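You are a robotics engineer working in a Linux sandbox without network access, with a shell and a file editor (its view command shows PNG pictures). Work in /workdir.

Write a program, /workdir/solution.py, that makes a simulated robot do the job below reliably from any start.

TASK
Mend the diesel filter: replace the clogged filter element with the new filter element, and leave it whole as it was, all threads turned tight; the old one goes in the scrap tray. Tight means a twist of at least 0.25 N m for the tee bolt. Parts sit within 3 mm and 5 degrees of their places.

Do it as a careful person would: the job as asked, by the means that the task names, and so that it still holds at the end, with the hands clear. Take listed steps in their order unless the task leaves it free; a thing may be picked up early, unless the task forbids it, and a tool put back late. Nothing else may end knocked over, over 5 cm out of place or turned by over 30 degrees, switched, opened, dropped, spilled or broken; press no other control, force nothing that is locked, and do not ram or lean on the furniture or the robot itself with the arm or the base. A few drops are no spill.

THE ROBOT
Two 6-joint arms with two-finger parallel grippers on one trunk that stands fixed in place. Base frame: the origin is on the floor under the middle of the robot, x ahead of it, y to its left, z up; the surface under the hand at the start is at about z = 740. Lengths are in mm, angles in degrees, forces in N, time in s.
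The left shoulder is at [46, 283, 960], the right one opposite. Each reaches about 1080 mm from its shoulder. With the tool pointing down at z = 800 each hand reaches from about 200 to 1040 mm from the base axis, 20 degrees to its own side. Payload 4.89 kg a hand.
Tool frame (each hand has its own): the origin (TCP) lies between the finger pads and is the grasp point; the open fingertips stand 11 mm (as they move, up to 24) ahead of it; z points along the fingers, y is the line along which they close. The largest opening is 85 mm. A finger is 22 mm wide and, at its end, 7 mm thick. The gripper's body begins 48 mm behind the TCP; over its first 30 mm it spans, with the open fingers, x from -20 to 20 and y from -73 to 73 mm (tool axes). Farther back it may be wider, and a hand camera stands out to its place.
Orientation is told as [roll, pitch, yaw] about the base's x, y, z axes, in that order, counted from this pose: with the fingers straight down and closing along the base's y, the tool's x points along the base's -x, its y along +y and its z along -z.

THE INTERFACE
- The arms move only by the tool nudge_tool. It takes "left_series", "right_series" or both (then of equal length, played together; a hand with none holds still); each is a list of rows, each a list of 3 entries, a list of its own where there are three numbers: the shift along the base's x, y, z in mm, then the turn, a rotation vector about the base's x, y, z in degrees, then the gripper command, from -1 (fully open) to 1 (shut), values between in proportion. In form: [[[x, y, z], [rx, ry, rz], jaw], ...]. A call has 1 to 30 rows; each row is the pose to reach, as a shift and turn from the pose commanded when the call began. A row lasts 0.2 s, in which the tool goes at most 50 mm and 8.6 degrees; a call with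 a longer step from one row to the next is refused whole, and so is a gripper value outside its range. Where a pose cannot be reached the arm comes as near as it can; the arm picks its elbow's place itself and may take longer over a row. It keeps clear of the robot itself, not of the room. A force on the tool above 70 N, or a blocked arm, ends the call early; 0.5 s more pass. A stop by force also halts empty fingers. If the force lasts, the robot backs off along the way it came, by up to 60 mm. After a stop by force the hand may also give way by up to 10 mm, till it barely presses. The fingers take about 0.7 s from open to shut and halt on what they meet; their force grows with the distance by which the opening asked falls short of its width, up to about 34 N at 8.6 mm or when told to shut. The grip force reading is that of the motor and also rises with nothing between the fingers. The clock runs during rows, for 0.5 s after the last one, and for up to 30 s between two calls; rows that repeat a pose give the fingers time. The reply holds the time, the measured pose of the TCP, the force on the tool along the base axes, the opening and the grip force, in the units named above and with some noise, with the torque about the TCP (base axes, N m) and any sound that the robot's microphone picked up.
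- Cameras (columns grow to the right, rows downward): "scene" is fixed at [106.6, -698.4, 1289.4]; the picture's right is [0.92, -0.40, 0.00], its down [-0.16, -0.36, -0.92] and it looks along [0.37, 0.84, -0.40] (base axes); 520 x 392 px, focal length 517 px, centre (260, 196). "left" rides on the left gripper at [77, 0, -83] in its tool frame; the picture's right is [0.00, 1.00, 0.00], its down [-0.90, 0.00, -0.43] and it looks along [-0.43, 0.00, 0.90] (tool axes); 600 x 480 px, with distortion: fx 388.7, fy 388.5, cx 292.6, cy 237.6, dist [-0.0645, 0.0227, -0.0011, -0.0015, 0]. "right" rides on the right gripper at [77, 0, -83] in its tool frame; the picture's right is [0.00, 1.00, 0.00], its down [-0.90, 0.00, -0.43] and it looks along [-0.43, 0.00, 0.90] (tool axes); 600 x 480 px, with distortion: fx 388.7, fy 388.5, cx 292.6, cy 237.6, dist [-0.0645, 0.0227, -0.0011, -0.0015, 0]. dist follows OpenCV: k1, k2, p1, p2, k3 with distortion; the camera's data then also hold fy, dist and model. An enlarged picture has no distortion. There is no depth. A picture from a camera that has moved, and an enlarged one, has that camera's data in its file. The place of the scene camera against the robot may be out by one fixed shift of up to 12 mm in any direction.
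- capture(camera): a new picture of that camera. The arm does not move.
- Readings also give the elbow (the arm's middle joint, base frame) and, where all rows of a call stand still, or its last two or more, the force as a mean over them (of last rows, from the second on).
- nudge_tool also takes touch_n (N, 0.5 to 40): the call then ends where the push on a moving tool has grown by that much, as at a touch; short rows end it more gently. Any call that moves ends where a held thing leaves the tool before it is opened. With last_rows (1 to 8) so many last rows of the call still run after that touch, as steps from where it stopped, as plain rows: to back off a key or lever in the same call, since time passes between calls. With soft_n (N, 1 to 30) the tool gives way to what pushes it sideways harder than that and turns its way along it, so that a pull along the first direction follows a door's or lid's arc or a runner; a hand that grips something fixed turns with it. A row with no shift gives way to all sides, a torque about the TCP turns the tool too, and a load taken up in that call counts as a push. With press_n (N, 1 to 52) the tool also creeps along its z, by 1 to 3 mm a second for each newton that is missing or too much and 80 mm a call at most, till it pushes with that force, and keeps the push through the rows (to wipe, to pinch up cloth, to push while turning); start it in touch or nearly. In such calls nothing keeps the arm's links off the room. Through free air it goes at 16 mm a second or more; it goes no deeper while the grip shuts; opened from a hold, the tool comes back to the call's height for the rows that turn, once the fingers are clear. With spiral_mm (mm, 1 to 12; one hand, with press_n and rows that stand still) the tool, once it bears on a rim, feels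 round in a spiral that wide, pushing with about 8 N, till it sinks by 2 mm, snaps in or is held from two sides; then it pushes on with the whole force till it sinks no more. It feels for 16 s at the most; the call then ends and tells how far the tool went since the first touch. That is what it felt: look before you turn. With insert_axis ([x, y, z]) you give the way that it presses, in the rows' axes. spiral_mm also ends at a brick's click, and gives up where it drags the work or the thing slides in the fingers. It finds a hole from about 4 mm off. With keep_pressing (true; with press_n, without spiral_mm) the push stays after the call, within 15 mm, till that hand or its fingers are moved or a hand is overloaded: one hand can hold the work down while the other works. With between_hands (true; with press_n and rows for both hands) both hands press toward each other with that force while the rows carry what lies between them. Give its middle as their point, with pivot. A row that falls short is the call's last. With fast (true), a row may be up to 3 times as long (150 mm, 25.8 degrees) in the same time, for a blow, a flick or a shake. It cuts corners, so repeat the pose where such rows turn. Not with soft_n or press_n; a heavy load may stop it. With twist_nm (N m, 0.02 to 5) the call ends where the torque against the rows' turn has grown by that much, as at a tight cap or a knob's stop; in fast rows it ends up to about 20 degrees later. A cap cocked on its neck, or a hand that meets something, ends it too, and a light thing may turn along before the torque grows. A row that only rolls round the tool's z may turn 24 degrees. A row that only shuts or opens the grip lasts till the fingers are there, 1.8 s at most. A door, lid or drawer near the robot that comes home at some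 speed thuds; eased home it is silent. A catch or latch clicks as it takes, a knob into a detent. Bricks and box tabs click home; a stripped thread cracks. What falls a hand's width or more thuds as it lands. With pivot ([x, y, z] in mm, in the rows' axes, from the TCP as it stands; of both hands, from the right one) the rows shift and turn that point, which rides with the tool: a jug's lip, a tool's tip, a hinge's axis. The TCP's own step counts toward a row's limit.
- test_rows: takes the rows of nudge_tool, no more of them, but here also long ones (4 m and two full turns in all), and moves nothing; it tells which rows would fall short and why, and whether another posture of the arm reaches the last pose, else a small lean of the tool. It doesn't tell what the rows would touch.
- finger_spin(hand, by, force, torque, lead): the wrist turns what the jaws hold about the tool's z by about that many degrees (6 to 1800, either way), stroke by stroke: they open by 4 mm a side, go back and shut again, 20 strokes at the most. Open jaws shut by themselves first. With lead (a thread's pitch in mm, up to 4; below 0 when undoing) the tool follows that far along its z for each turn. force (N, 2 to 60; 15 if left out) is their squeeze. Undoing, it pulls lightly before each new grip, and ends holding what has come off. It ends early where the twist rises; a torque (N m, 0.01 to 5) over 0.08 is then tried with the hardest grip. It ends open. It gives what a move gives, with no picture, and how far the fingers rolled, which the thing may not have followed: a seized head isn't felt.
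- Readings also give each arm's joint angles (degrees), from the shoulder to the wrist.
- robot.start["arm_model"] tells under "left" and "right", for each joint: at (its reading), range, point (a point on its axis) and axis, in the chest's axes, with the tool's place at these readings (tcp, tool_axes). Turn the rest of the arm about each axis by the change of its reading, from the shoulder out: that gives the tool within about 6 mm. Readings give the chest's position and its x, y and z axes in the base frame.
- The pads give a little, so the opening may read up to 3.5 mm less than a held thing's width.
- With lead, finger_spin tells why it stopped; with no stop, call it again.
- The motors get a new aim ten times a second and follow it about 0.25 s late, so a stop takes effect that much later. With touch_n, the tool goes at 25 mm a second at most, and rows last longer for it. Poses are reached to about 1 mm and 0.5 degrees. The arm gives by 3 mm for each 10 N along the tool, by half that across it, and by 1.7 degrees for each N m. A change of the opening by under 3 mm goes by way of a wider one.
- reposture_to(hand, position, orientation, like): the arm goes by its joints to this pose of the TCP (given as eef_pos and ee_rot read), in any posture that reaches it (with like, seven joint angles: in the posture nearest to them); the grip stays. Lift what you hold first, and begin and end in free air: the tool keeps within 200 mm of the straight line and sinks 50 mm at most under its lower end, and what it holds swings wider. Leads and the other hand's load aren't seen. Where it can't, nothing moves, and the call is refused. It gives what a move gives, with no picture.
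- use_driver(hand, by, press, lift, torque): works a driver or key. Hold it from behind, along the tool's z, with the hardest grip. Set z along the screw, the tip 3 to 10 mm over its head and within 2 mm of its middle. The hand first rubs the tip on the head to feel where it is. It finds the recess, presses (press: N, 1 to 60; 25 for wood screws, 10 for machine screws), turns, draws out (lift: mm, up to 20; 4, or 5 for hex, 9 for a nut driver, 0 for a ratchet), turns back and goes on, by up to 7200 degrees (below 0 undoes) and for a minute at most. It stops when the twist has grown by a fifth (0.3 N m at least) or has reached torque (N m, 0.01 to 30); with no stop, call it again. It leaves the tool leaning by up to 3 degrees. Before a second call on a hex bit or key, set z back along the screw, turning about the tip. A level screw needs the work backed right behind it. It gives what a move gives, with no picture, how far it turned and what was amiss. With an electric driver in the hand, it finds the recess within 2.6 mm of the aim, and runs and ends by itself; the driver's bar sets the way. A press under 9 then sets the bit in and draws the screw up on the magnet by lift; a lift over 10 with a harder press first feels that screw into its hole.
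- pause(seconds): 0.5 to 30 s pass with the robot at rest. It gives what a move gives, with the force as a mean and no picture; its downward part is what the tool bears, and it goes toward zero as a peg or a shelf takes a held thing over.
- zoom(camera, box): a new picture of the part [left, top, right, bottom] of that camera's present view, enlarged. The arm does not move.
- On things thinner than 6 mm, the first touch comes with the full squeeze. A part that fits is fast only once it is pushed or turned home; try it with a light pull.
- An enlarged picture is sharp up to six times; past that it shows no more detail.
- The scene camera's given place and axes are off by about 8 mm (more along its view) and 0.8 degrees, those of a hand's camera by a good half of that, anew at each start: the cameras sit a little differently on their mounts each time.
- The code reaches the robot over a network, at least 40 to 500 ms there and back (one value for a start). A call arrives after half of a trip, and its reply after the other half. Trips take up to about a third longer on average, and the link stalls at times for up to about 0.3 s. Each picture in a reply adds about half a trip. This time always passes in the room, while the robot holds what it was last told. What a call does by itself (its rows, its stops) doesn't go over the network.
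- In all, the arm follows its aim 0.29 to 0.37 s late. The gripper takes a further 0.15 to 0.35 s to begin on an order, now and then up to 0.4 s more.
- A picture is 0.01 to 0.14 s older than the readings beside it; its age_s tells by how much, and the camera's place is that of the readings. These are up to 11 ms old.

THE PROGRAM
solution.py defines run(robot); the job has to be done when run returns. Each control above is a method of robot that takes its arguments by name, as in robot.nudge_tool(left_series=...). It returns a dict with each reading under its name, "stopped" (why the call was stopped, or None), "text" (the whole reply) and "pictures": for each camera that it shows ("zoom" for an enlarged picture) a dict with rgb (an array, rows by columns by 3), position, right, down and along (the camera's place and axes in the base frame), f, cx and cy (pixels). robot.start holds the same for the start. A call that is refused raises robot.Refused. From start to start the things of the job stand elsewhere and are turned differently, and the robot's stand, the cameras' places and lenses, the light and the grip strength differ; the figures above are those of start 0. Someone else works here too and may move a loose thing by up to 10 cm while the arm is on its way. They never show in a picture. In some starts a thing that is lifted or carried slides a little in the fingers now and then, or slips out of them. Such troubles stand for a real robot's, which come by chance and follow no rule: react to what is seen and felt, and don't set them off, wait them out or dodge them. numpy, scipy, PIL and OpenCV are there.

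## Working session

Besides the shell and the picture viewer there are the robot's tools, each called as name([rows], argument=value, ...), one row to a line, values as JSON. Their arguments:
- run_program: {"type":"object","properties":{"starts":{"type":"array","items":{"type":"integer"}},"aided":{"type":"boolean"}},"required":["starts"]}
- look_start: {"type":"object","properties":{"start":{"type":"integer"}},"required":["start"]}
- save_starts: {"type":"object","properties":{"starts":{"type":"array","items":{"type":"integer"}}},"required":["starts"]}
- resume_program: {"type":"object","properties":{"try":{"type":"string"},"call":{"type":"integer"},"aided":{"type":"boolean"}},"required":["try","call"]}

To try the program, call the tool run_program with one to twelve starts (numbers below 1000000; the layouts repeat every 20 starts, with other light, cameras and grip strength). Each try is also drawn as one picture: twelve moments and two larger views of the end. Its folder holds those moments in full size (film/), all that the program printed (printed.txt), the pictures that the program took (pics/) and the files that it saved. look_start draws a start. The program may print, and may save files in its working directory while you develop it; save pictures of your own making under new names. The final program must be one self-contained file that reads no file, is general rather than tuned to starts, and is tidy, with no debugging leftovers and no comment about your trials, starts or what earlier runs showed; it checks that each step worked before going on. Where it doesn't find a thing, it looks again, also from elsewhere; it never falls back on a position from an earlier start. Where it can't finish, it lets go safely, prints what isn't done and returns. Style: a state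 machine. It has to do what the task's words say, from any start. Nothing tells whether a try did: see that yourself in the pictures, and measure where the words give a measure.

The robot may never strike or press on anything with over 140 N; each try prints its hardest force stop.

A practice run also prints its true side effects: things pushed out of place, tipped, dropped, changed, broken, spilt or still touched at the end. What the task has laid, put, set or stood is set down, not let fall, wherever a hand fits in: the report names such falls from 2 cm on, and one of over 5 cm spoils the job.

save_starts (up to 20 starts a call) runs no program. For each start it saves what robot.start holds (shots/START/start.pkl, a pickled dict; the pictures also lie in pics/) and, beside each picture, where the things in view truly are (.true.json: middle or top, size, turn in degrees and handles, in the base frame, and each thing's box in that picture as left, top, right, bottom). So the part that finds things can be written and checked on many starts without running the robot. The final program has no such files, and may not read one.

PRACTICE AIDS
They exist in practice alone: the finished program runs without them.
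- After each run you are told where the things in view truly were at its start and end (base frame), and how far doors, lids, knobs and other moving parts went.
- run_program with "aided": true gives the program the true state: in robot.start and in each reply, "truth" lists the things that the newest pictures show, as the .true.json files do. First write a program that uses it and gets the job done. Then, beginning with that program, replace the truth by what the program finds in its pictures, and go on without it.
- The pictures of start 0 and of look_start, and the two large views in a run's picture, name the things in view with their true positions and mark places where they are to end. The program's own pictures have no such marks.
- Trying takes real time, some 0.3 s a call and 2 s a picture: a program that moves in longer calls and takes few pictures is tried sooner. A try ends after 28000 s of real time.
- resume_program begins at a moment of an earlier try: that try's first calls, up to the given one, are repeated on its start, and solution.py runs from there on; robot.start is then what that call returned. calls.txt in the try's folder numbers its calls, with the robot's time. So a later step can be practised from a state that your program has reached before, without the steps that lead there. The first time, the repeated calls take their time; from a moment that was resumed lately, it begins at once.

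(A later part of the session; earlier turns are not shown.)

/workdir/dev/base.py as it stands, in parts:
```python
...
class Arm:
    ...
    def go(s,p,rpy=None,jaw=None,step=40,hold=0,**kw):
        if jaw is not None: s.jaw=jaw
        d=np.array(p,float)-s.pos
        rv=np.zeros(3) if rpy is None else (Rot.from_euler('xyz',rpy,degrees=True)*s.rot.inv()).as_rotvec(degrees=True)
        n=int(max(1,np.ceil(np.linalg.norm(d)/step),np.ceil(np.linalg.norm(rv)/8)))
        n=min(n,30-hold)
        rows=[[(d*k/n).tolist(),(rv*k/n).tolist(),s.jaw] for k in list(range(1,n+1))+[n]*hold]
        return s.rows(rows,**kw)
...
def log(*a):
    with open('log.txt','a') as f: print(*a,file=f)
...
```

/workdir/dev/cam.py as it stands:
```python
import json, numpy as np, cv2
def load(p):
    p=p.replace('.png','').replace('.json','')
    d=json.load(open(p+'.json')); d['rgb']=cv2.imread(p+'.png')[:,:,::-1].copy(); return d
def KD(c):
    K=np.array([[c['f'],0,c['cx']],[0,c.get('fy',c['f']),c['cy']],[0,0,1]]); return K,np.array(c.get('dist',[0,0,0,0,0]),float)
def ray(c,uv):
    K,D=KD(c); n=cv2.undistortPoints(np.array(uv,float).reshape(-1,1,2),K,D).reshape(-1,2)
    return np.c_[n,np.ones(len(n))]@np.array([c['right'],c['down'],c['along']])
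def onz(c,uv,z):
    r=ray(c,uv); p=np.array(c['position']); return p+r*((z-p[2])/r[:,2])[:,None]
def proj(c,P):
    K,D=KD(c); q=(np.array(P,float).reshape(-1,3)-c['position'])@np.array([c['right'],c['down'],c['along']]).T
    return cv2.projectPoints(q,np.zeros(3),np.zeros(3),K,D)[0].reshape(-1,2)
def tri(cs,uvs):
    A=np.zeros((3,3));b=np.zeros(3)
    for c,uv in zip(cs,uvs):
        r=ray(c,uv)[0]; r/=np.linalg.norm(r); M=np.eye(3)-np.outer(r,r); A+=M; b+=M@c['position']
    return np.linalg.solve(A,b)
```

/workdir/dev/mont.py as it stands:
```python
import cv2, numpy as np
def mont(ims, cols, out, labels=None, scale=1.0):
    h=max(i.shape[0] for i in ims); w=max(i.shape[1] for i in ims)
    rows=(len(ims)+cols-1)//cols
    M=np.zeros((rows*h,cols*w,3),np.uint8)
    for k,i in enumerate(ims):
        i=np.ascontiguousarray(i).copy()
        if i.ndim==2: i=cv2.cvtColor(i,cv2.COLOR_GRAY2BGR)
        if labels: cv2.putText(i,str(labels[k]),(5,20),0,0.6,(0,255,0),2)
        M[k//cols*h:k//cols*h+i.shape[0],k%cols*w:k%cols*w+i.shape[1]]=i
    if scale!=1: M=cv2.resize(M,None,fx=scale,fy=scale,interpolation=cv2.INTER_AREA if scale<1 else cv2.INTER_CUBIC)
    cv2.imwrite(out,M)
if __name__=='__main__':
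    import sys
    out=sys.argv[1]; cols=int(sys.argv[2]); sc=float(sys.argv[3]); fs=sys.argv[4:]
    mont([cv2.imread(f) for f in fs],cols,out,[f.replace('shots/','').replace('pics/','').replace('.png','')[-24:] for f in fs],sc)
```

```bash
cd /workdir; cat runs/011*/log.txt | sed 's/T \[[^]]*\]//; s/(left hand).*//'; python3 dev/mont.py view/a.png 4 0.7 $(ls runs/011*/pics/*.png | tail -4)
```

```text
 181.7 [470.0, 89.7, 949.3] [0.1, -0.1, 90.0] F [0.5, -0.3, -0.9]  o 21.9 33.7 
 184.0 [470.1, 89.8, 950.0] [0.1, -0.1, 90.0] F [-0.09, 0.1, -0.21]  o 85.1 0.3 
   TRUE filter lid [470.0, 90.0, 880.0] -90.0 0 [844.0, 916.0]
   TRUE tee bolt [470.0, 90.0, 894.0] 91.0 0 [841.0, 947.0]
 187.2 [470.4, 89.5, 899.4] [0.1, -0.1, 90.0] F [0.4, 0.3, 1.0]  o 85.1 0.0 stopped in row 3 
   TRUE filter lid [470.0, 90.0, 880.0] -90.0 0 [844.0, 916.0]
   TRUE tee bolt [470.0, 90.0, 894.0] 91.0 0 [841.0, 947.0]
 188.3 [470.0, 89.7, 903.4] [-0.3, 0.1, 90.0] F [-0.1, 1.3, 0.3]  o 85.1 0.1 
 190.3 [469.8, 89.7, 903.5] [-0.3, 0.1, 90.0] F [-0.22, 0.07, 0.36]  o 74.4 33.6 
 192.4 [470.1, 90.3, 918.0] [0.1, 0.0, 90.0] F [-0.12, 0.3, -3.37]  o 74.4 33.6 
   TRUE filter lid [470.0, 91.0, 895.0] [77.0, 77.0, 72.0] -90.0 0 [858.0, 931.0]
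   TRUE tee bolt [470.0, 90.0, 902.0] [54.0, 22.0, 106.0] 91.0 0 [848.0, 955.0]
 194.8 [469.7, 90.3, 973.3] [0.2, 0.0, 90.0] F [0.02, 0.25, -2.78]  o 74.4 33.6 
   TRUE filter lid [470.0, 91.0, 950.0] [77.0, 77.0, 72.0] -90.0 0 [914.0, 986.0]
   TRUE tee bolt [470.0, 90.0, 957.0] [54.0, 22.0, 106.0] 91.0 0 [904.0, 1010.0]
 198.2 [480.0, 255.4, 973.0] [-0.1, 0.2, 90.0] F [1.1, 0.2, -3.5]  o 74.4 33.7 
 200.7 [480.1, 255.3, 823.1] [-0.1, 0.0, 90.0] F [0.2, -0.1, -2.5]  o 74.4 33.2 
 202.8 [480.1, 255.1, 799.5] [-0.1, 0.0, 90.0] F [-0.4, -0.1, -2.2]  o 74.4 33.4 stopped in row 1 
   TRUE filter lid [480.0, 255.0, 776.0] -90.0 0 [740.0, 812.0]
   TRUE tee bolt [480.0, 255.0, 793.0] 91.0 0 [740.0, 846.0]
 204.6 [480.1, 255.1, 799.6] [0.0, 0.0, 90.0] F [-0.05, -0.12, -0.26]  o 85.2 0.1 
   TRUE filter lid [480.0, 255.0, 776.0] -90.0 0 [740.0, 812.0]
   TRUE tee bolt [480.0, 255.0, 793.0] 91.0 0 [740.0, 846.0]
 206.0 [479.5, 254.5, 899.2] [-0.1, 0.0, 90.0] F [0.8, -0.6, 0.4]  o 85.2 0.0 
   TRUE filter lid [480.0, 255.0, 776.0] [77.0, 77.0, 72.0] -90.0 0 [740.0, 812.0]
   TRUE tee bolt [480.0, 255.0, 793.0] [54.0, 22.0, 106.0] 91.0 0 [740.0, 846.0]
 207.8 [479.9, 254.8, 799.9] [0.0, 0.0, 90.0] F [-0.6, 0.9, 0.4]  o 85.2 0.1 
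 208.8 [480.5, 254.5, 799.5] [0.0, 0.0, 90.0] F [-1.0, -0.1, 0.0]  o 85.2 0.0 
 210.7 [480.3, 254.5, 799.6] [0.0, 0.0, 90.0] F [-0.3, 0.08, 0.28]  o 74.7 34.0 
 213.4 [479.4, 256.7, 973.3] [0.0, 0.0, 90.0] F [-0.4, 0.1, -3.7]  o 74.7 33.5 
   TRUE filter lid [480.0, 258.0, 949.0] -90.0 0 [913.0, 986.0]
   TRUE tee bolt [479.0, 257.0, 956.0] 91.0 0 [903.0, 1009.0]
 216.1 [470.6, 90.1, 973.2] [0.0, 0.0, 90.0] F [-0.2, 0.0, -3.2]  o 74.7 33.4 
 217.1 [470.6, 89.4, 969.5] [0.0, 0.0, 90.0] F [0.0, -0.1, -3.1]  o 74.7 33.5 
   TRUE filter lid [471.0, 90.0, 946.0] -90.0 0 [910.0, 982.0]
   TRUE tee bolt [470.0, 90.0, 953.0] 91.0 0 [900.0, 1006.0]
 220.9 [470.0, 89.9, 903.8] [0.0, 0.0, 90.0] F [0.3, 0.4, 0.9]  o 74.7 33.0 stopped in row 2 
   TRUE filter lid [470.0, 91.0, 880.0] -90.0 0 [844.0, 916.0]
   TRUE tee bolt [470.0, 90.0, 895.0] 91.0 0 [842.0, 948.0]
 222.6 [470.0, 89.9, 903.8] [0.0, 0.0, 90.0] F [-0.07, 0.28, -0.14]  o 85.1 0.1 
   TRUE filter lid [470.0, 91.0, 880.0] -90.0 0 [844.0, 916.0]
   TRUE tee bolt [470.0, 90.0, 895.0] 91.0 0 [842.0, 948.0]
 223.9 [469.6, 89.9, 980.4] [-0.1, 0.0, 90.0] F [0.3, -0.1, -0.8]  o 85.1 0.0 
 227.1 [469.3, 89.7, 980.6] [-0.1, -0.1, 0.1] F [-0.7, 0.1, 0.8]  o 85.1 0.1 
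 231.6 [471.0, 90.3, 899.4] [-0.1, -0.1, 0.2] F [-0.4, -0.2, 0.4]  o 85.1 0.1 stopped in row 3 
   TRUE filter lid [470.0, 91.0, 880.0] -90.0 0 [844.0, 916.0]
   TRUE tee bolt [470.0, 90.0, 894.0] 91.0 0 [841.0, 947.0]
 233.1 [469.8, 90.0, 979.1] [0.6, 0.1, -0.3] F [0.3, 0.5, -0.4]  o 85.1 0.0 
 235.1 [469.7, 89.4, 980.6] [-0.4, -0.2, 45.1] F [0.0, -0.7, -0.2]  o 85.1 0.0 
 239.6 [470.0, 89.3, 899.4] [0.1, 0.0, 45.0] F [0.3, -0.5, 0.0]  o 85.1 0.2 stopped in row 3 
   TRUE filter lid [470.0, 91.0, 880.0] -90.0 0 [844.0, 916.0]
   TRUE tee bolt [470.0, 90.0, 895.0] 91.0 0 [841.0, 948.0]
 241.1 [469.5, 90.7, 980.3] [0.1, 0.0, 45.0] F [-0.7, -0.1, 0.2]  o 85.1 0.0 
```

View /workdir/view/a.png

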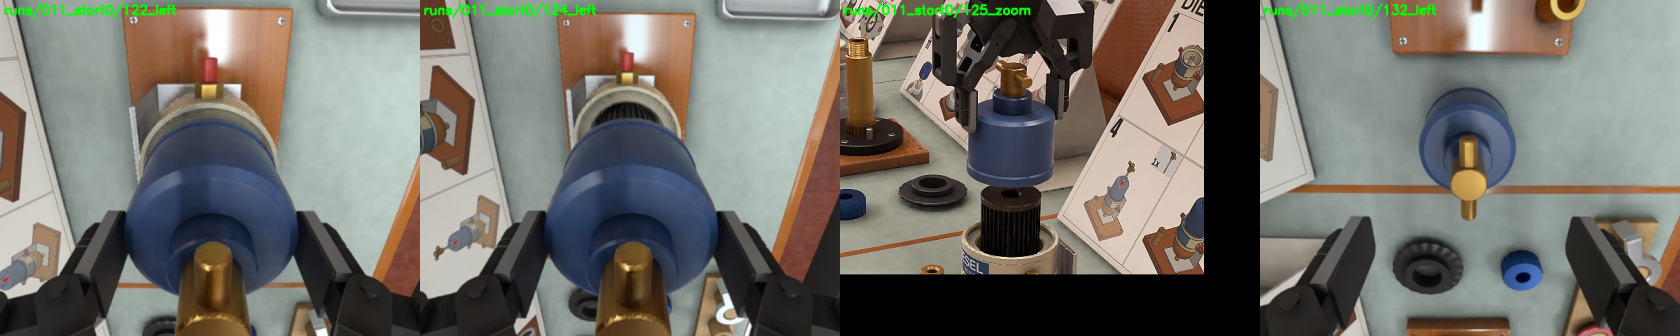

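```bash
cd /workdir; cat > dev/data.py <<'E'
import json,glob,numpy as np,cv2
def load(p):
    p=p[:-4]
    d=json.load(open(p+'.json')); d['rgb']=cv2.imread(p+'.png')[:,:,::-1].copy()
    for k in('position','right','down','along','dist'):
        if k in d: d[k]=np.array(d[k],float)
    return d
def shots(run,tag=None,cam='left'):
    "pictures of a probe run with tag, truth and hand reading"
    L=[json.loads(l) for l in open(f'runs/{run}/log.jsonl')]
    fs=[f for f in sorted(glob.glob(f'runs/{run}/pics/*.png'),key=lambda f:int(f.split('/')[-1].split('_')[0])) if '/000_' not in f]
    out=[];k=0;last=None;T={}
    for l in L:
        T={**T,**l['true']}
        if l['kind']!='pic': last=l; continue
        f=fs[k];k+=1
        if cam in f and (tag is None or l['tag'].startswith(tag)):
            d=load(f); d.update(tag=l['tag'],true=T,hand=last,file=f); out.append(d)
    return out
E
python3 - <<'E'
import sys; sys.path.insert(0,'dev')
from data import *; from mont import mont
ims=[]
for s in range(1,13):
    S=shots(f'010_start{s}','cal'); ims.append(S[[0,1,2,0,3,4][s%6]]['rgb'][:,:,::-1]); print(s,S[0]['f'],S[0]['fy'],S[0]['cx'],S[0]['cy'],S[0]['dist'],S[0]['position']-S[0]['hand']['left_eef_pos'],S[0]['along'])
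mont(ims,4,'view/a.png',list(range(1,13)),0.75)
E
```

```text
1 388.7 388.5 292.6 237.6 [-0.0645  0.0227 -0.0011 -0.0015  0.    ] [-76.6   0.   82.7] [ 4.298e-01  2.000e-04 -9.029e-01]
2 388.7 388.5 292.6 237.6 [-0.0645  0.0227 -0.0011 -0.0015  0.    ] [-76.7  -0.3  82.6] [ 4.312e-01 -9.000e-04 -9.023e-01]
3 388.7 388.5 292.6 237.6 [-0.0645  0.0227 -0.0011 -0.0015  0.    ] [-76.9   0.2  82.4] [ 4.316e-01 -4.000e-04 -9.021e-01]
4 388.7 388.5 292.6 237.6 [-0.0645  0.0227 -0.0011 -0.0015  0.    ] [-76.7   0.3  82.3] [ 4.294e-01 -6.000e-04 -9.031e-01]
5 388.7 388.5 292.6 237.6 [-0.0645  0.0227 -0.0011 -0.0015  0.    ] [-76.8   0.   82.4] [ 4.309e-01 -3.000e-04 -9.024e-01]
6 388.7 388.5 292.6 237.6 [-0.0645  0.0227 -0.0011 -0.0015  0.    ] [-77.    0.   82.3] [ 0.429  -0.0013 -0.9033]
7 388.7 388.5 292.6 237.6 [-0.0645  0.0227 -0.0011 -0.0015  0.    ] [-76.4  -0.1  82.7] [ 0.4297 -0.0017 -0.903 ]
8 388.7 388.5 292.6 237.6 [-0.0645  0.0227 -0.0011 -0.0015  0.    ] [-76.6   0.   82.6] [ 4.306e-01  7.000e-04 -9.026e-01]
9 388.7 388.5 292.6 237.6 [-0.0645  0.0227 -0.0011 -0.0015  0.    ] [-77.   -0.4  82.3] [ 0.4308  0.001  -0.9024]
10 388.7 388.5 292.6 237.6 [-0.0645  0.0227 -0.0011 -0.0015  0.    ] [-76.6   0.2  82.7] [ 4.302e-01 -8.000e-04 -9.028e-01]
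11 388.7 388.5 292.6 237.6 [-0.0645  0.0227 -0.0011 -0.0015  0.    ] [-77.    0.1  82.4] [ 4.311e-01 -7.000e-04 -9.023e-01]
12 388.7 388.5 292.6 237.6 [-0.0645  0.0227 -0.0011 -0.0015  0.    ] [-76.9  -0.1  82.6] [ 4.300e-01  6.000e-04 -9.028e-01]
```

View /workdir/view/a.png

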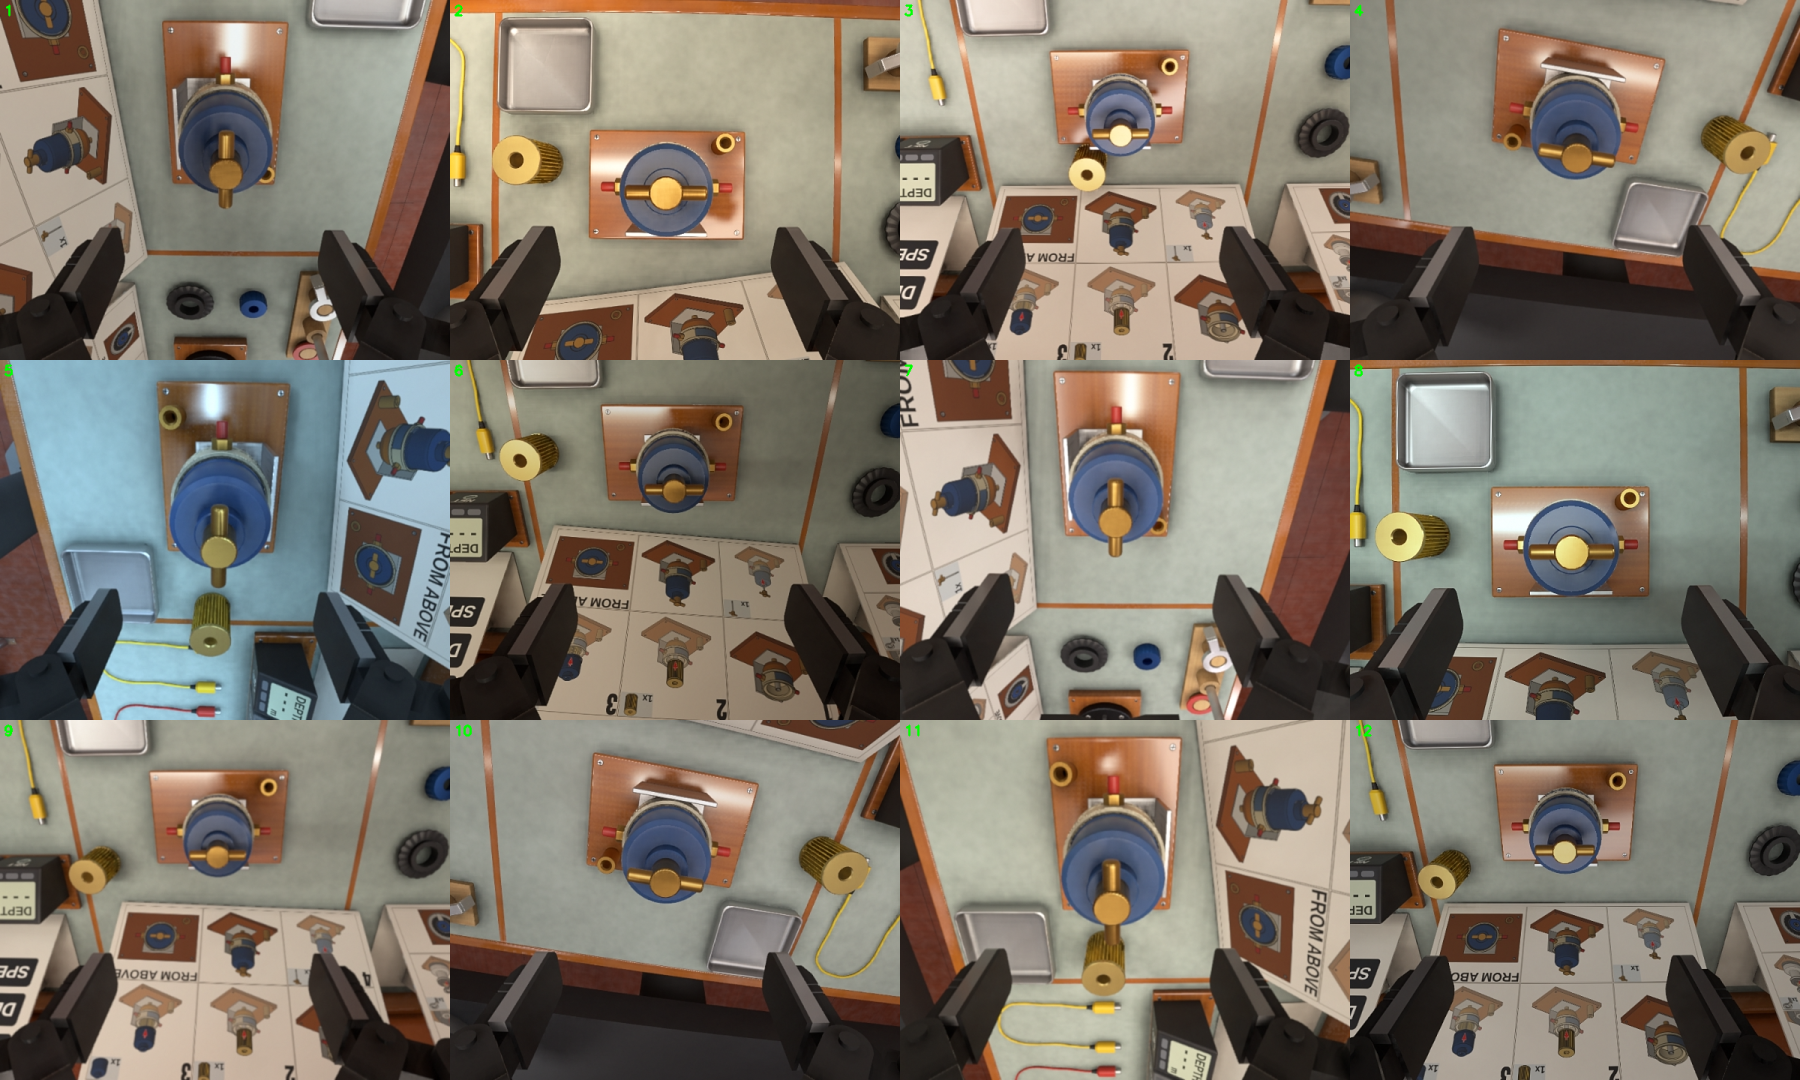

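```bash
cd /workdir; mkdir -p src; cat > src/a_head.py <<'E'
import cv2
import numpy as np
from scipy.ndimage import gaussian_filter1d, map_coordinates
from scipy.optimize import least_squares
from scipy.spatial.transform import Rotation

UP = np.array([0.0, 0.0, 1.0])

def unit(v):
    v = np.asarray(v, float)
    return v / np.maximum(np.linalg.norm(v, axis=-1, keepdims=True), 1e-9)

def turn(rotvec):
    """Rotation matrix of a rotation vector in degrees."""
    return Rotation.from_rotvec(rotvec, degrees=True).as_matrix()
E
cat > dev/t_cal.py <<'E'
import sys,time,pickle; sys.path.insert(0,'dev')
from data import *
exec(open('src/a_head.py').read())
class View:
    def __init__(s,p,mount=np.zeros(6)):
        s.K=np.array([[p['f'],0,p['cx']],[0,p.get('fy',p['f']),p['cy']],[0,0,1]])
        s.rgb=cv2.undistort(p['rgb'],s.K,p['dist'])
        s.R0=Rotation.from_matrix(np.array([p['right'],p['down'],p['along']]).T).as_matrix(); s.p0=p['position']; s.mount(mount)
    def mount(s,m): s.R=s.R0@turn(m[3:6]); s.p=s.p0+s.R0@m[:3]; s.k=1+(m[6] if len(m)>6 else 0)
    def rays(s,uv): return unit(np.c_[(uv-s.K[:2,2])/np.diag(s.K)[:2]/s.k,np.ones(len(uv))]@s.R.T)
def calibrate(V,n=6):
    sift=cv2.SIFT_create(1500,contrastThreshold=0.02)
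    F=[sift.detectAndCompute(cv2.cvtColor(v.rgb,cv2.COLOR_RGB2GRAY),None) for v in V]
    pairs=[]
    def miss(a,b,ua,ub):
        ra,rb=a.rays(ua),b.rays(ub); t=b.p-a.p
        na,nb=np.cross(t,ra),np.cross(t,rb)
        return a.K[0,0]*(na*rb).sum(1)/np.sqrt((na**2+nb**2).sum(1))
    for i in range(len(V)):
        for j in range(i):
            m=[x for x,y in cv2.BFMatcher().knnMatch(F[i][1],F[j][1],k=2) if x.distance<0.75*y.distance]
            ua=np.array([F[i][0][x.queryIdx].pt for x in m])-OFF; ub=np.array([F[j][0][x.trainIdx].pt for x in m])-OFF
            ok=(abs(miss(V[i],V[j],ua,ub))<20)&(np.linalg.norm(ua-ub,axis=1)>3)
            pairs.append((V[i],V[j],ua[ok],ub[ok]))
    def res(m):
        for v in V: v.mount(m)
        return np.concatenate([miss(*p) for p in pairs]+[m[:6]/[10,10,10,1,1,1]*0.3])
    m=np.zeros(n)
    for sc in(3,1,0.4): o=least_squares(res,m,loss='cauchy',f_scale=sc); m=o.x
    r=res(m); good=abs(r)<1
    return m,[int((abs(miss(*p))<1).sum()) for p in pairs],r[good].std(),np.sqrt(np.diag(np.linalg.inv(o.jac.T@o.jac)))*0.3
np.set_printoptions(precision=3,suppress=True,linewidth=200)
M={}
for s in range(1,13):
  for OFF,n in ((0.25,6),(-0.25,6),(0.25,7)) if s<4 else ((0.25,6),):
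    t=time.time(); V=[View(p) for p in shots(f'010_start{s}','cal')]; r=calibrate(V,n); print(s,OFF,r[0],r[1],round(r[2],3),r[3],round(time.time()-t,1))
    if OFF==0.25 and n==6: M[s]=r[0]
pickle.dump(M,open('dev/mounts.pkl','wb'))
E
python3 dev/t_cal.py
```

```text
1 0.25 [-1.197  1.908 -6.621  0.226 -0.196 -0.477] [51, 57, 55, 5, 1, 18, 52, 66, 76, 9] 0.315 [0.153 0.209 0.235 0.026 0.027 0.043] 0.5
1 -0.25 [-0.859  0.556 -7.187  0.131 -0.296 -0.538] [52, 57, 54, 5, 1, 19, 53, 65, 71, 9] 0.295 [0.15  0.259 0.229 0.03  0.026 0.042] 0.5
1 0.25 [-1.027  2.106 -4.521  0.271 -0.221 -0.466 -0.007] [51, 57, 55, 5, 1, 19, 53, 66, 76, 9] 0.314 [0.158 0.204 0.572 0.027 0.027 0.043 0.002] 0.6
2 0.25 [ 0.844  3.855  3.507  0.362  0.32  -0.35 ] [55, 42, 62, 9, 2, 6, 50, 50, 70, 8] 0.287 [0.15  0.267 0.174 0.032 0.029 0.05 ] 0.5
2 -0.25 [ 0.813  3.636  3.152  0.39   0.269 -0.366] [55, 42, 62, 9, 2, 8, 50, 50, 70, 8] 0.298 [0.159 0.25  0.216 0.03  0.031 0.054] 0.5
2 0.25 [-0.095  6.014  7.745  0.667  0.463 -0.308 -0.012] [54, 41, 62, 8, 2, 9, 54, 48, 69, 11] 0.344 [0.125 0.218 0.317 0.025 0.035 0.07  0.001] 0.5
3 0.25 [-0.407  1.026 -6.181  0.287 -0.043  0.419] [47, 40, 59, 8, 5, 26, 39, 39, 52, 11] 0.284 [0.106 0.243 0.221 0.029 0.021 0.042] 0.5
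3 -0.25 [-0.602  0.809 -6.618  0.317 -0.068  0.389] [47, 40, 59, 8, 5, 26, 39, 39, 52, 11] 0.287 [0.118 0.231 0.23  0.028 0.022 0.042] 0.5
3 0.25 [-0.53   1.122 -6.836  0.293 -0.03   0.429  0.002] [47, 40, 59, 8, 5, 27, 39, 40, 53, 11] 0.298 [0.14  0.244 0.48  0.029 0.024 0.043 0.002] 0.7
4 0.25 [-3.337  1.461  2.312 -0.569 -0.56   0.435] [67, 51, 63, 3, 5, 13, 53, 63, 64, 7] 0.31 [0.129 0.154 0.226 0.02  0.027 0.047] 0.5
5 0.25 [ 1.179 -1.549 -6.538 -0.255 -0.393 -0.88 ] [64, 52, 59, 3, 1, 22, 61, 58, 60, 5] 0.298 [0.118 0.309 0.218 0.034 0.024 0.043] 0.4
6 0.25 [-4.452  3.717  3.426  0.002  0.17  -0.03 ] [52, 38, 52, 1, 1, 11, 58, 37, 49, 7] 0.274 [0.136 0.197 0.216 0.025 0.029 0.053] 0.5
7 0.25 [ 1.755  5.5   -2.615 -0.593  0.33  -0.185] [67, 70, 65, 4, 4, 14, 73, 71, 87, 16] 0.31 [0.141 0.228 0.208 0.029 0.028 0.044] 0.5
8 0.25 [ 2.144  3.927  7.708 -0.291 -0.429  0.808] [38, 33, 47, 4, 0, 10, 48, 41, 34, 7] 0.345 [0.128 0.229 0.234 0.031 0.034 0.067] 0.5
9 0.25 [ 4.06  -2.353 -7.495 -0.156 -0.398  0.04 ] [26, 41, 35, 9, 2, 24, 51, 39, 51, 7] 0.354 [0.133 0.305 0.297 0.035 0.026 0.048] 0.4
10 0.25 [ 3.295 -0.391 -1.313 -0.272 -0.055 -0.148] [52, 45, 62, 2, 1, 18, 58, 56, 65, 7] 0.299 [0.145 0.221 0.218 0.029 0.03  0.052] 0.5
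11 0.25 [ 3.271  1.687 -3.036  0.139  0.176 -0.033] [57, 56, 74, 8, 4, 19, 59, 60, 76, 13] 0.305 [0.123 0.215 0.203 0.028 0.024 0.042] 0.4
12 0.25 [ 3.628 -0.465  5.793 -0.158  0.149  0.186] [25, 21, 33, 7, 1, 12, 44, 35, 38, 9] 0.318 [0.106 0.128 0.249 0.02  0.027 0.06 ] 0.4
```

```bash
cd /workdir; cat dev/base.py > solution.py; cat >> solution.py <<'E'
def run(robot):
    L=Arm(robot,'left')
    L.go([350,90,1000],[0,-30,0])
    L.go([350,90,934],[0,-64.5,0],hold=3)
    robot.zoom(camera='left',box=[180,120,420,330])
    L.go([350,90,1000],[0,0,0])
    L.go([320,-65,930],[0,0,0],hold=3)
    robot.zoom(camera='left',box=[170,50,420,260])
E
```

```text
(no output)
```

run_program(starts=[0], aided=true)

```text
start 0: the program ran to its end; ended at 11 s after 6 calls; force stops 0; side effects: none; picture: runs/012_start0/film.png
truly, at the start (base frame, mm): new filter element middle [445.0, -117.0, 776.0], turned 174.0 degrees; filter lid middle [470.0, 90.0, 880.0], turned -90.0 degrees; tee bolt middle [470.0, 90.0, 887.0], turned -90.0 degrees; scrap tray top [320.0, -65.0, 744.0], turned -90.0 degrees; yellow plug middle [448.0, -187.0, 748.0], turned -90.0 degrees; yellow plug middle [448.0, -283.0, 748.0], turned -90.0 degrees; red plug middle [448.0, -352.0, 748.0], turned -90.0 degrees; wiring chart middle [726.0, -400.0, 873.0], turned -90.0 degrees; yellow lead middle [335.0, -235.0, 743.0]; scrap tray middle [320.0, -65.0, 752.0], turned -90.0 degrees; leaflet middle [728.0, 96.0, 873.0], turned -90.0 degrees; red plug middle [448.0, -448.0, 748.0], turned -90.0 degrees
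truly, at the end (base frame, mm): new filter element middle [445.0, -117.0, 776.0], turned 174.0 degrees; filter lid middle [470.0, 90.0, 880.0], turned -90.0 degrees; tee bolt middle [470.0, 90.0, 887.0], turned -90.0 degrees; scrap tray top [320.0, -65.0, 744.0], turned -90.0 degrees; scrap tray middle [320.0, -65.0, 752.0], turned -90.0 degrees; yellow lead middle [335.0, -235.0, 743.0]; yellow plug middle [448.0, -187.0, 748.0], turned -90.0 degrees; yellow plug middle [448.0, -283.0, 748.0], turned -90.0 degrees; red plug middle [448.0, -352.0, 748.0], turned -90.0 degrees; red lead middle [335.0, -400.0, 743.0]; wiring chart middle [726.0, -400.0, 873.0], turned -90.0 degrees; leaflet middle [728.0, 96.0, 873.0], turned -90.0 degrees; red plug middle [448.0, -448.0, 748.0], turned -90.0 degrees
```

```bash
cd /workdir; python3 - <<'E'
import sys,glob; sys.path.insert(0,'dev')
from cam import *; from mont import mont
fs=sorted(glob.glob('runs/012*/pics/*zoom.png'))
c=load(fs[0]); k=7
ys=np.arange(145,35,-1/k); zs=np.arange(945,835,-1/k); Y,Z=np.meshgrid(ys,zs)
uv=proj(c,np.c_[np.full(Y.size,470),Y.ravel(),Z.ravel()]).reshape(*Y.shape,2).astype(np.float32)
a=cv2.remap(c['rgb'],uv[...,0],uv[...,1],1)[:,:,::-1].copy()
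for z in range(840,945,2):
    y=int((945-z)*k); cv2.line(a,(0,y),(60 if z%10==0 else 30,y),(0,255,0),1)
    if z%10==0: cv2.putText(a,str(z),(60,y),0,.4,(0,255,0))
b=cv2.resize(cv2.imread(fs[1]),None,fx=1.4,fy=1.4)
mont([a,b],2,'view/a.png'); print(c['position'])
E
```

```text
[242.4, 90.2, 900.0]
```

View /workdir/view/a.png

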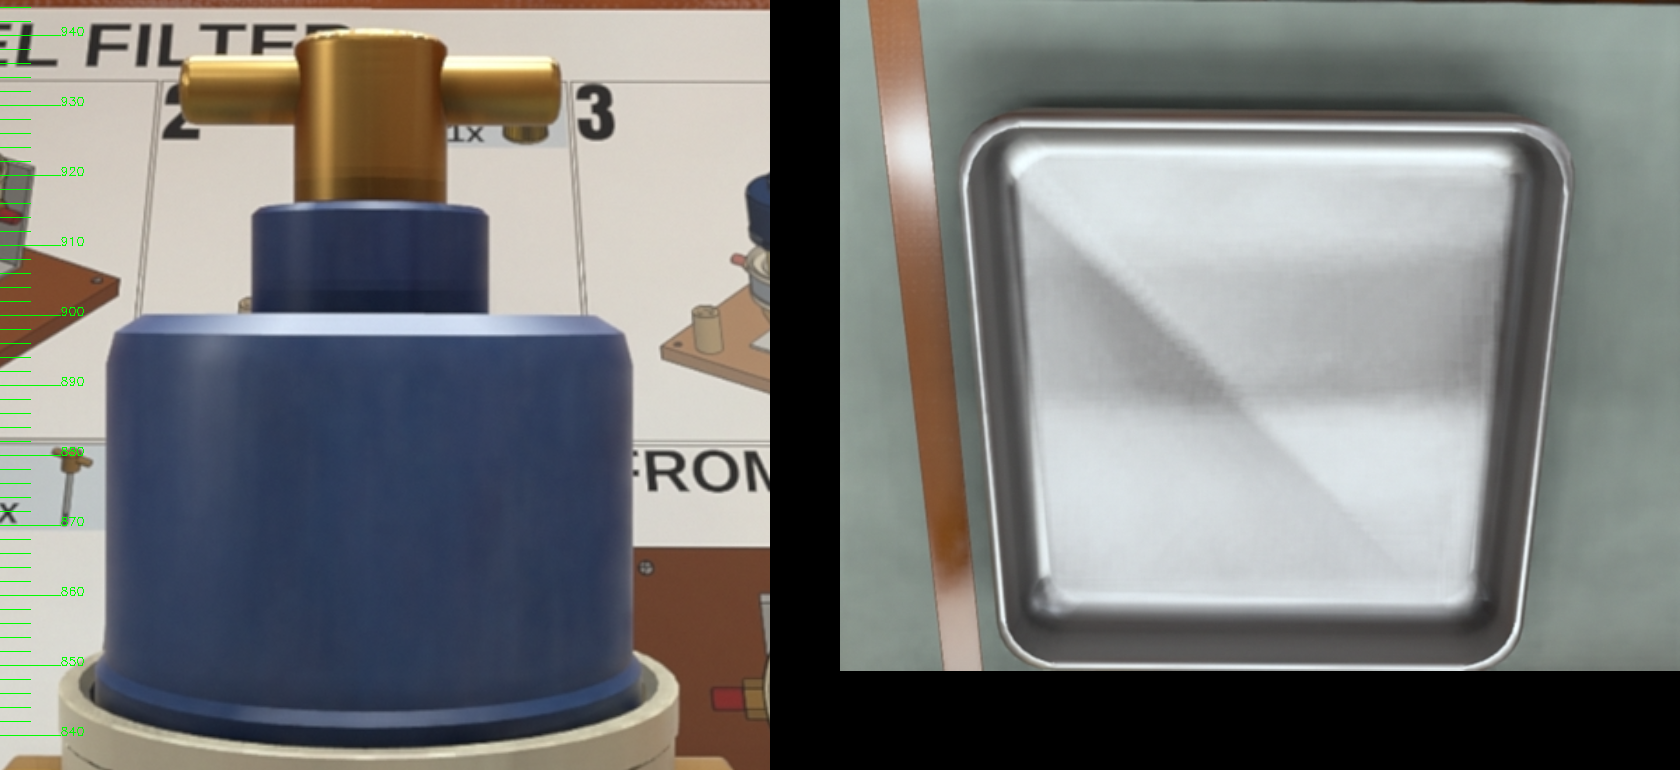

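```bash
cd /workdir; cat > dev/t_col.py <<'E'
import sys,time,pickle; sys.path.insert(0,'dev')
from data import *; from mont import mont
src=open('dev/t_cal.py').read(); exec(src[:src.index('def calibrate')])
M=pickle.load(open('dev/mounts.pkl','rb'))
def proj(v,P):
    q=(P-v.p)@v.R; return q[:,:2]/q[:,2:]*np.diag(v.K)[:2]+v.K[:2,2]
def hull(v,c,r,z0,z1):
    t=np.linspace(0,6.28,40); P=np.concatenate([np.c_[c[0]+r*np.cos(t),c[1]+r*np.sin(t),np.full(40,z)] for z in(z0,z1)])
    m=np.zeros((480,600),np.uint8); cv2.fillConvexPoly(m,cv2.convexHull(proj(v,P).astype(np.int32)),1); return m>0
C={'lid':(255,80,0),'new':(0,255,255),'old':(255,255,255),'bolt':(0,140,255),'bench':(0,255,0),'board':(0,0,255),'tray':(255,0,255),'paper':(150,150,255)}
A=np.zeros((700,900,3),np.uint8);B=A.copy()
rng=np.random.default_rng(0); pts=[]
for s in range(1,13):
    S=shots(f'010_start{s}'); v=View(S[0],M[s]); F=np.array(S[0]['true']['lid'][0])
    lg=lambda v: np.log(cv2.GaussianBlur(v.rgb.astype(np.float32),(0,0),1.2)+4)
    b=np.median(lg(v)[hull(v,F+[0,170,0],60,740,740)|hull(v,F+[-120,30,0],40,740,740)],axis=0); print(s,np.exp(b).round(),(2*b[1]-b[0]-b[2]).round(3))
    def add(k,v,m,n=150):
        L=(lg(v)-b)[m]
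        if len(L): pts.extend((k,l) for l in L[rng.integers(0,len(L),n)])
    add('board',v,hull(v,F+[-40,-70,0],25,752,752)|hull(v,F+[45,75,0],20,752,752),500); add('paper',v,hull(v,F+[230,0,0],60,850,850),300)
    for p in S:
        v=View(p,M[s]); k=p['tag'].split()[-1]
        if k=='cal':
            add('bolt',v,hull(v,F,10,920,939),100); add('bench',v,hull(v,F+[0,170,0],60,740,740)|hull(v,F+[-120,30,0],40,740,740))
        if k in('lid','new','old'):
            c=p['true'][k][0]; add(k,v,hull(v,c,33 if k=='lid' else 23,c[2]-(0 if 830<c[2]<870 else 30),c[2]+(16 if k=='lid' else 33)))
        if k=='tray': add(k,v,hull(v,p['true'][k][0],55,760,760),400)
for i in rng.permutation(len(pts)):
    k,l=pts[i]; x=int(350+(l[0]-l[2])*220); y=int(400-(2*l[1]-l[0]-l[2])*280); y2=int(200-l.mean()*150)
    cv2.circle(A,(x,y),0,C[k]); cv2.circle(B,(x,y2),0,C[k])
for I,y0,k in((A,400,280),(B,200,150)):
    for t in np.arange(-3,3,.5):
        cv2.putText(I,str(t),(int(350+t*220),690),0,.4,(200,200,200)); cv2.line(I,(int(350+t*220),0),(int(350+t*220),700),(50,50,50))
        cv2.putText(I,str(t),(0,int(y0-t*k)),0,.4,(200,200,200)); cv2.line(I,(0,int(y0-t*k)),(900,int(y0-t*k)),(50,50,50))
mont([A,B],2,'view/a.png',['warm vs green','warm vs light'])
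E
python3 dev/t_col.py
```

```text
1 [126. 128. 117.] 0.106
2 [174. 168. 145.] 0.113
3 [178. 174. 155.] 0.084
4 [192. 190. 174.] 0.082
5 [131. 169. 184.] 0.176
6 [105. 103.  88.] 0.137
7 [170. 174. 161.] 0.094
8 [127. 138. 129.] 0.156
9 [146. 145. 131.] 0.095
10 [171. 174. 163.] 0.075
11 [183. 184. 166.] 0.107
12 [135. 139. 129.] 0.101
```

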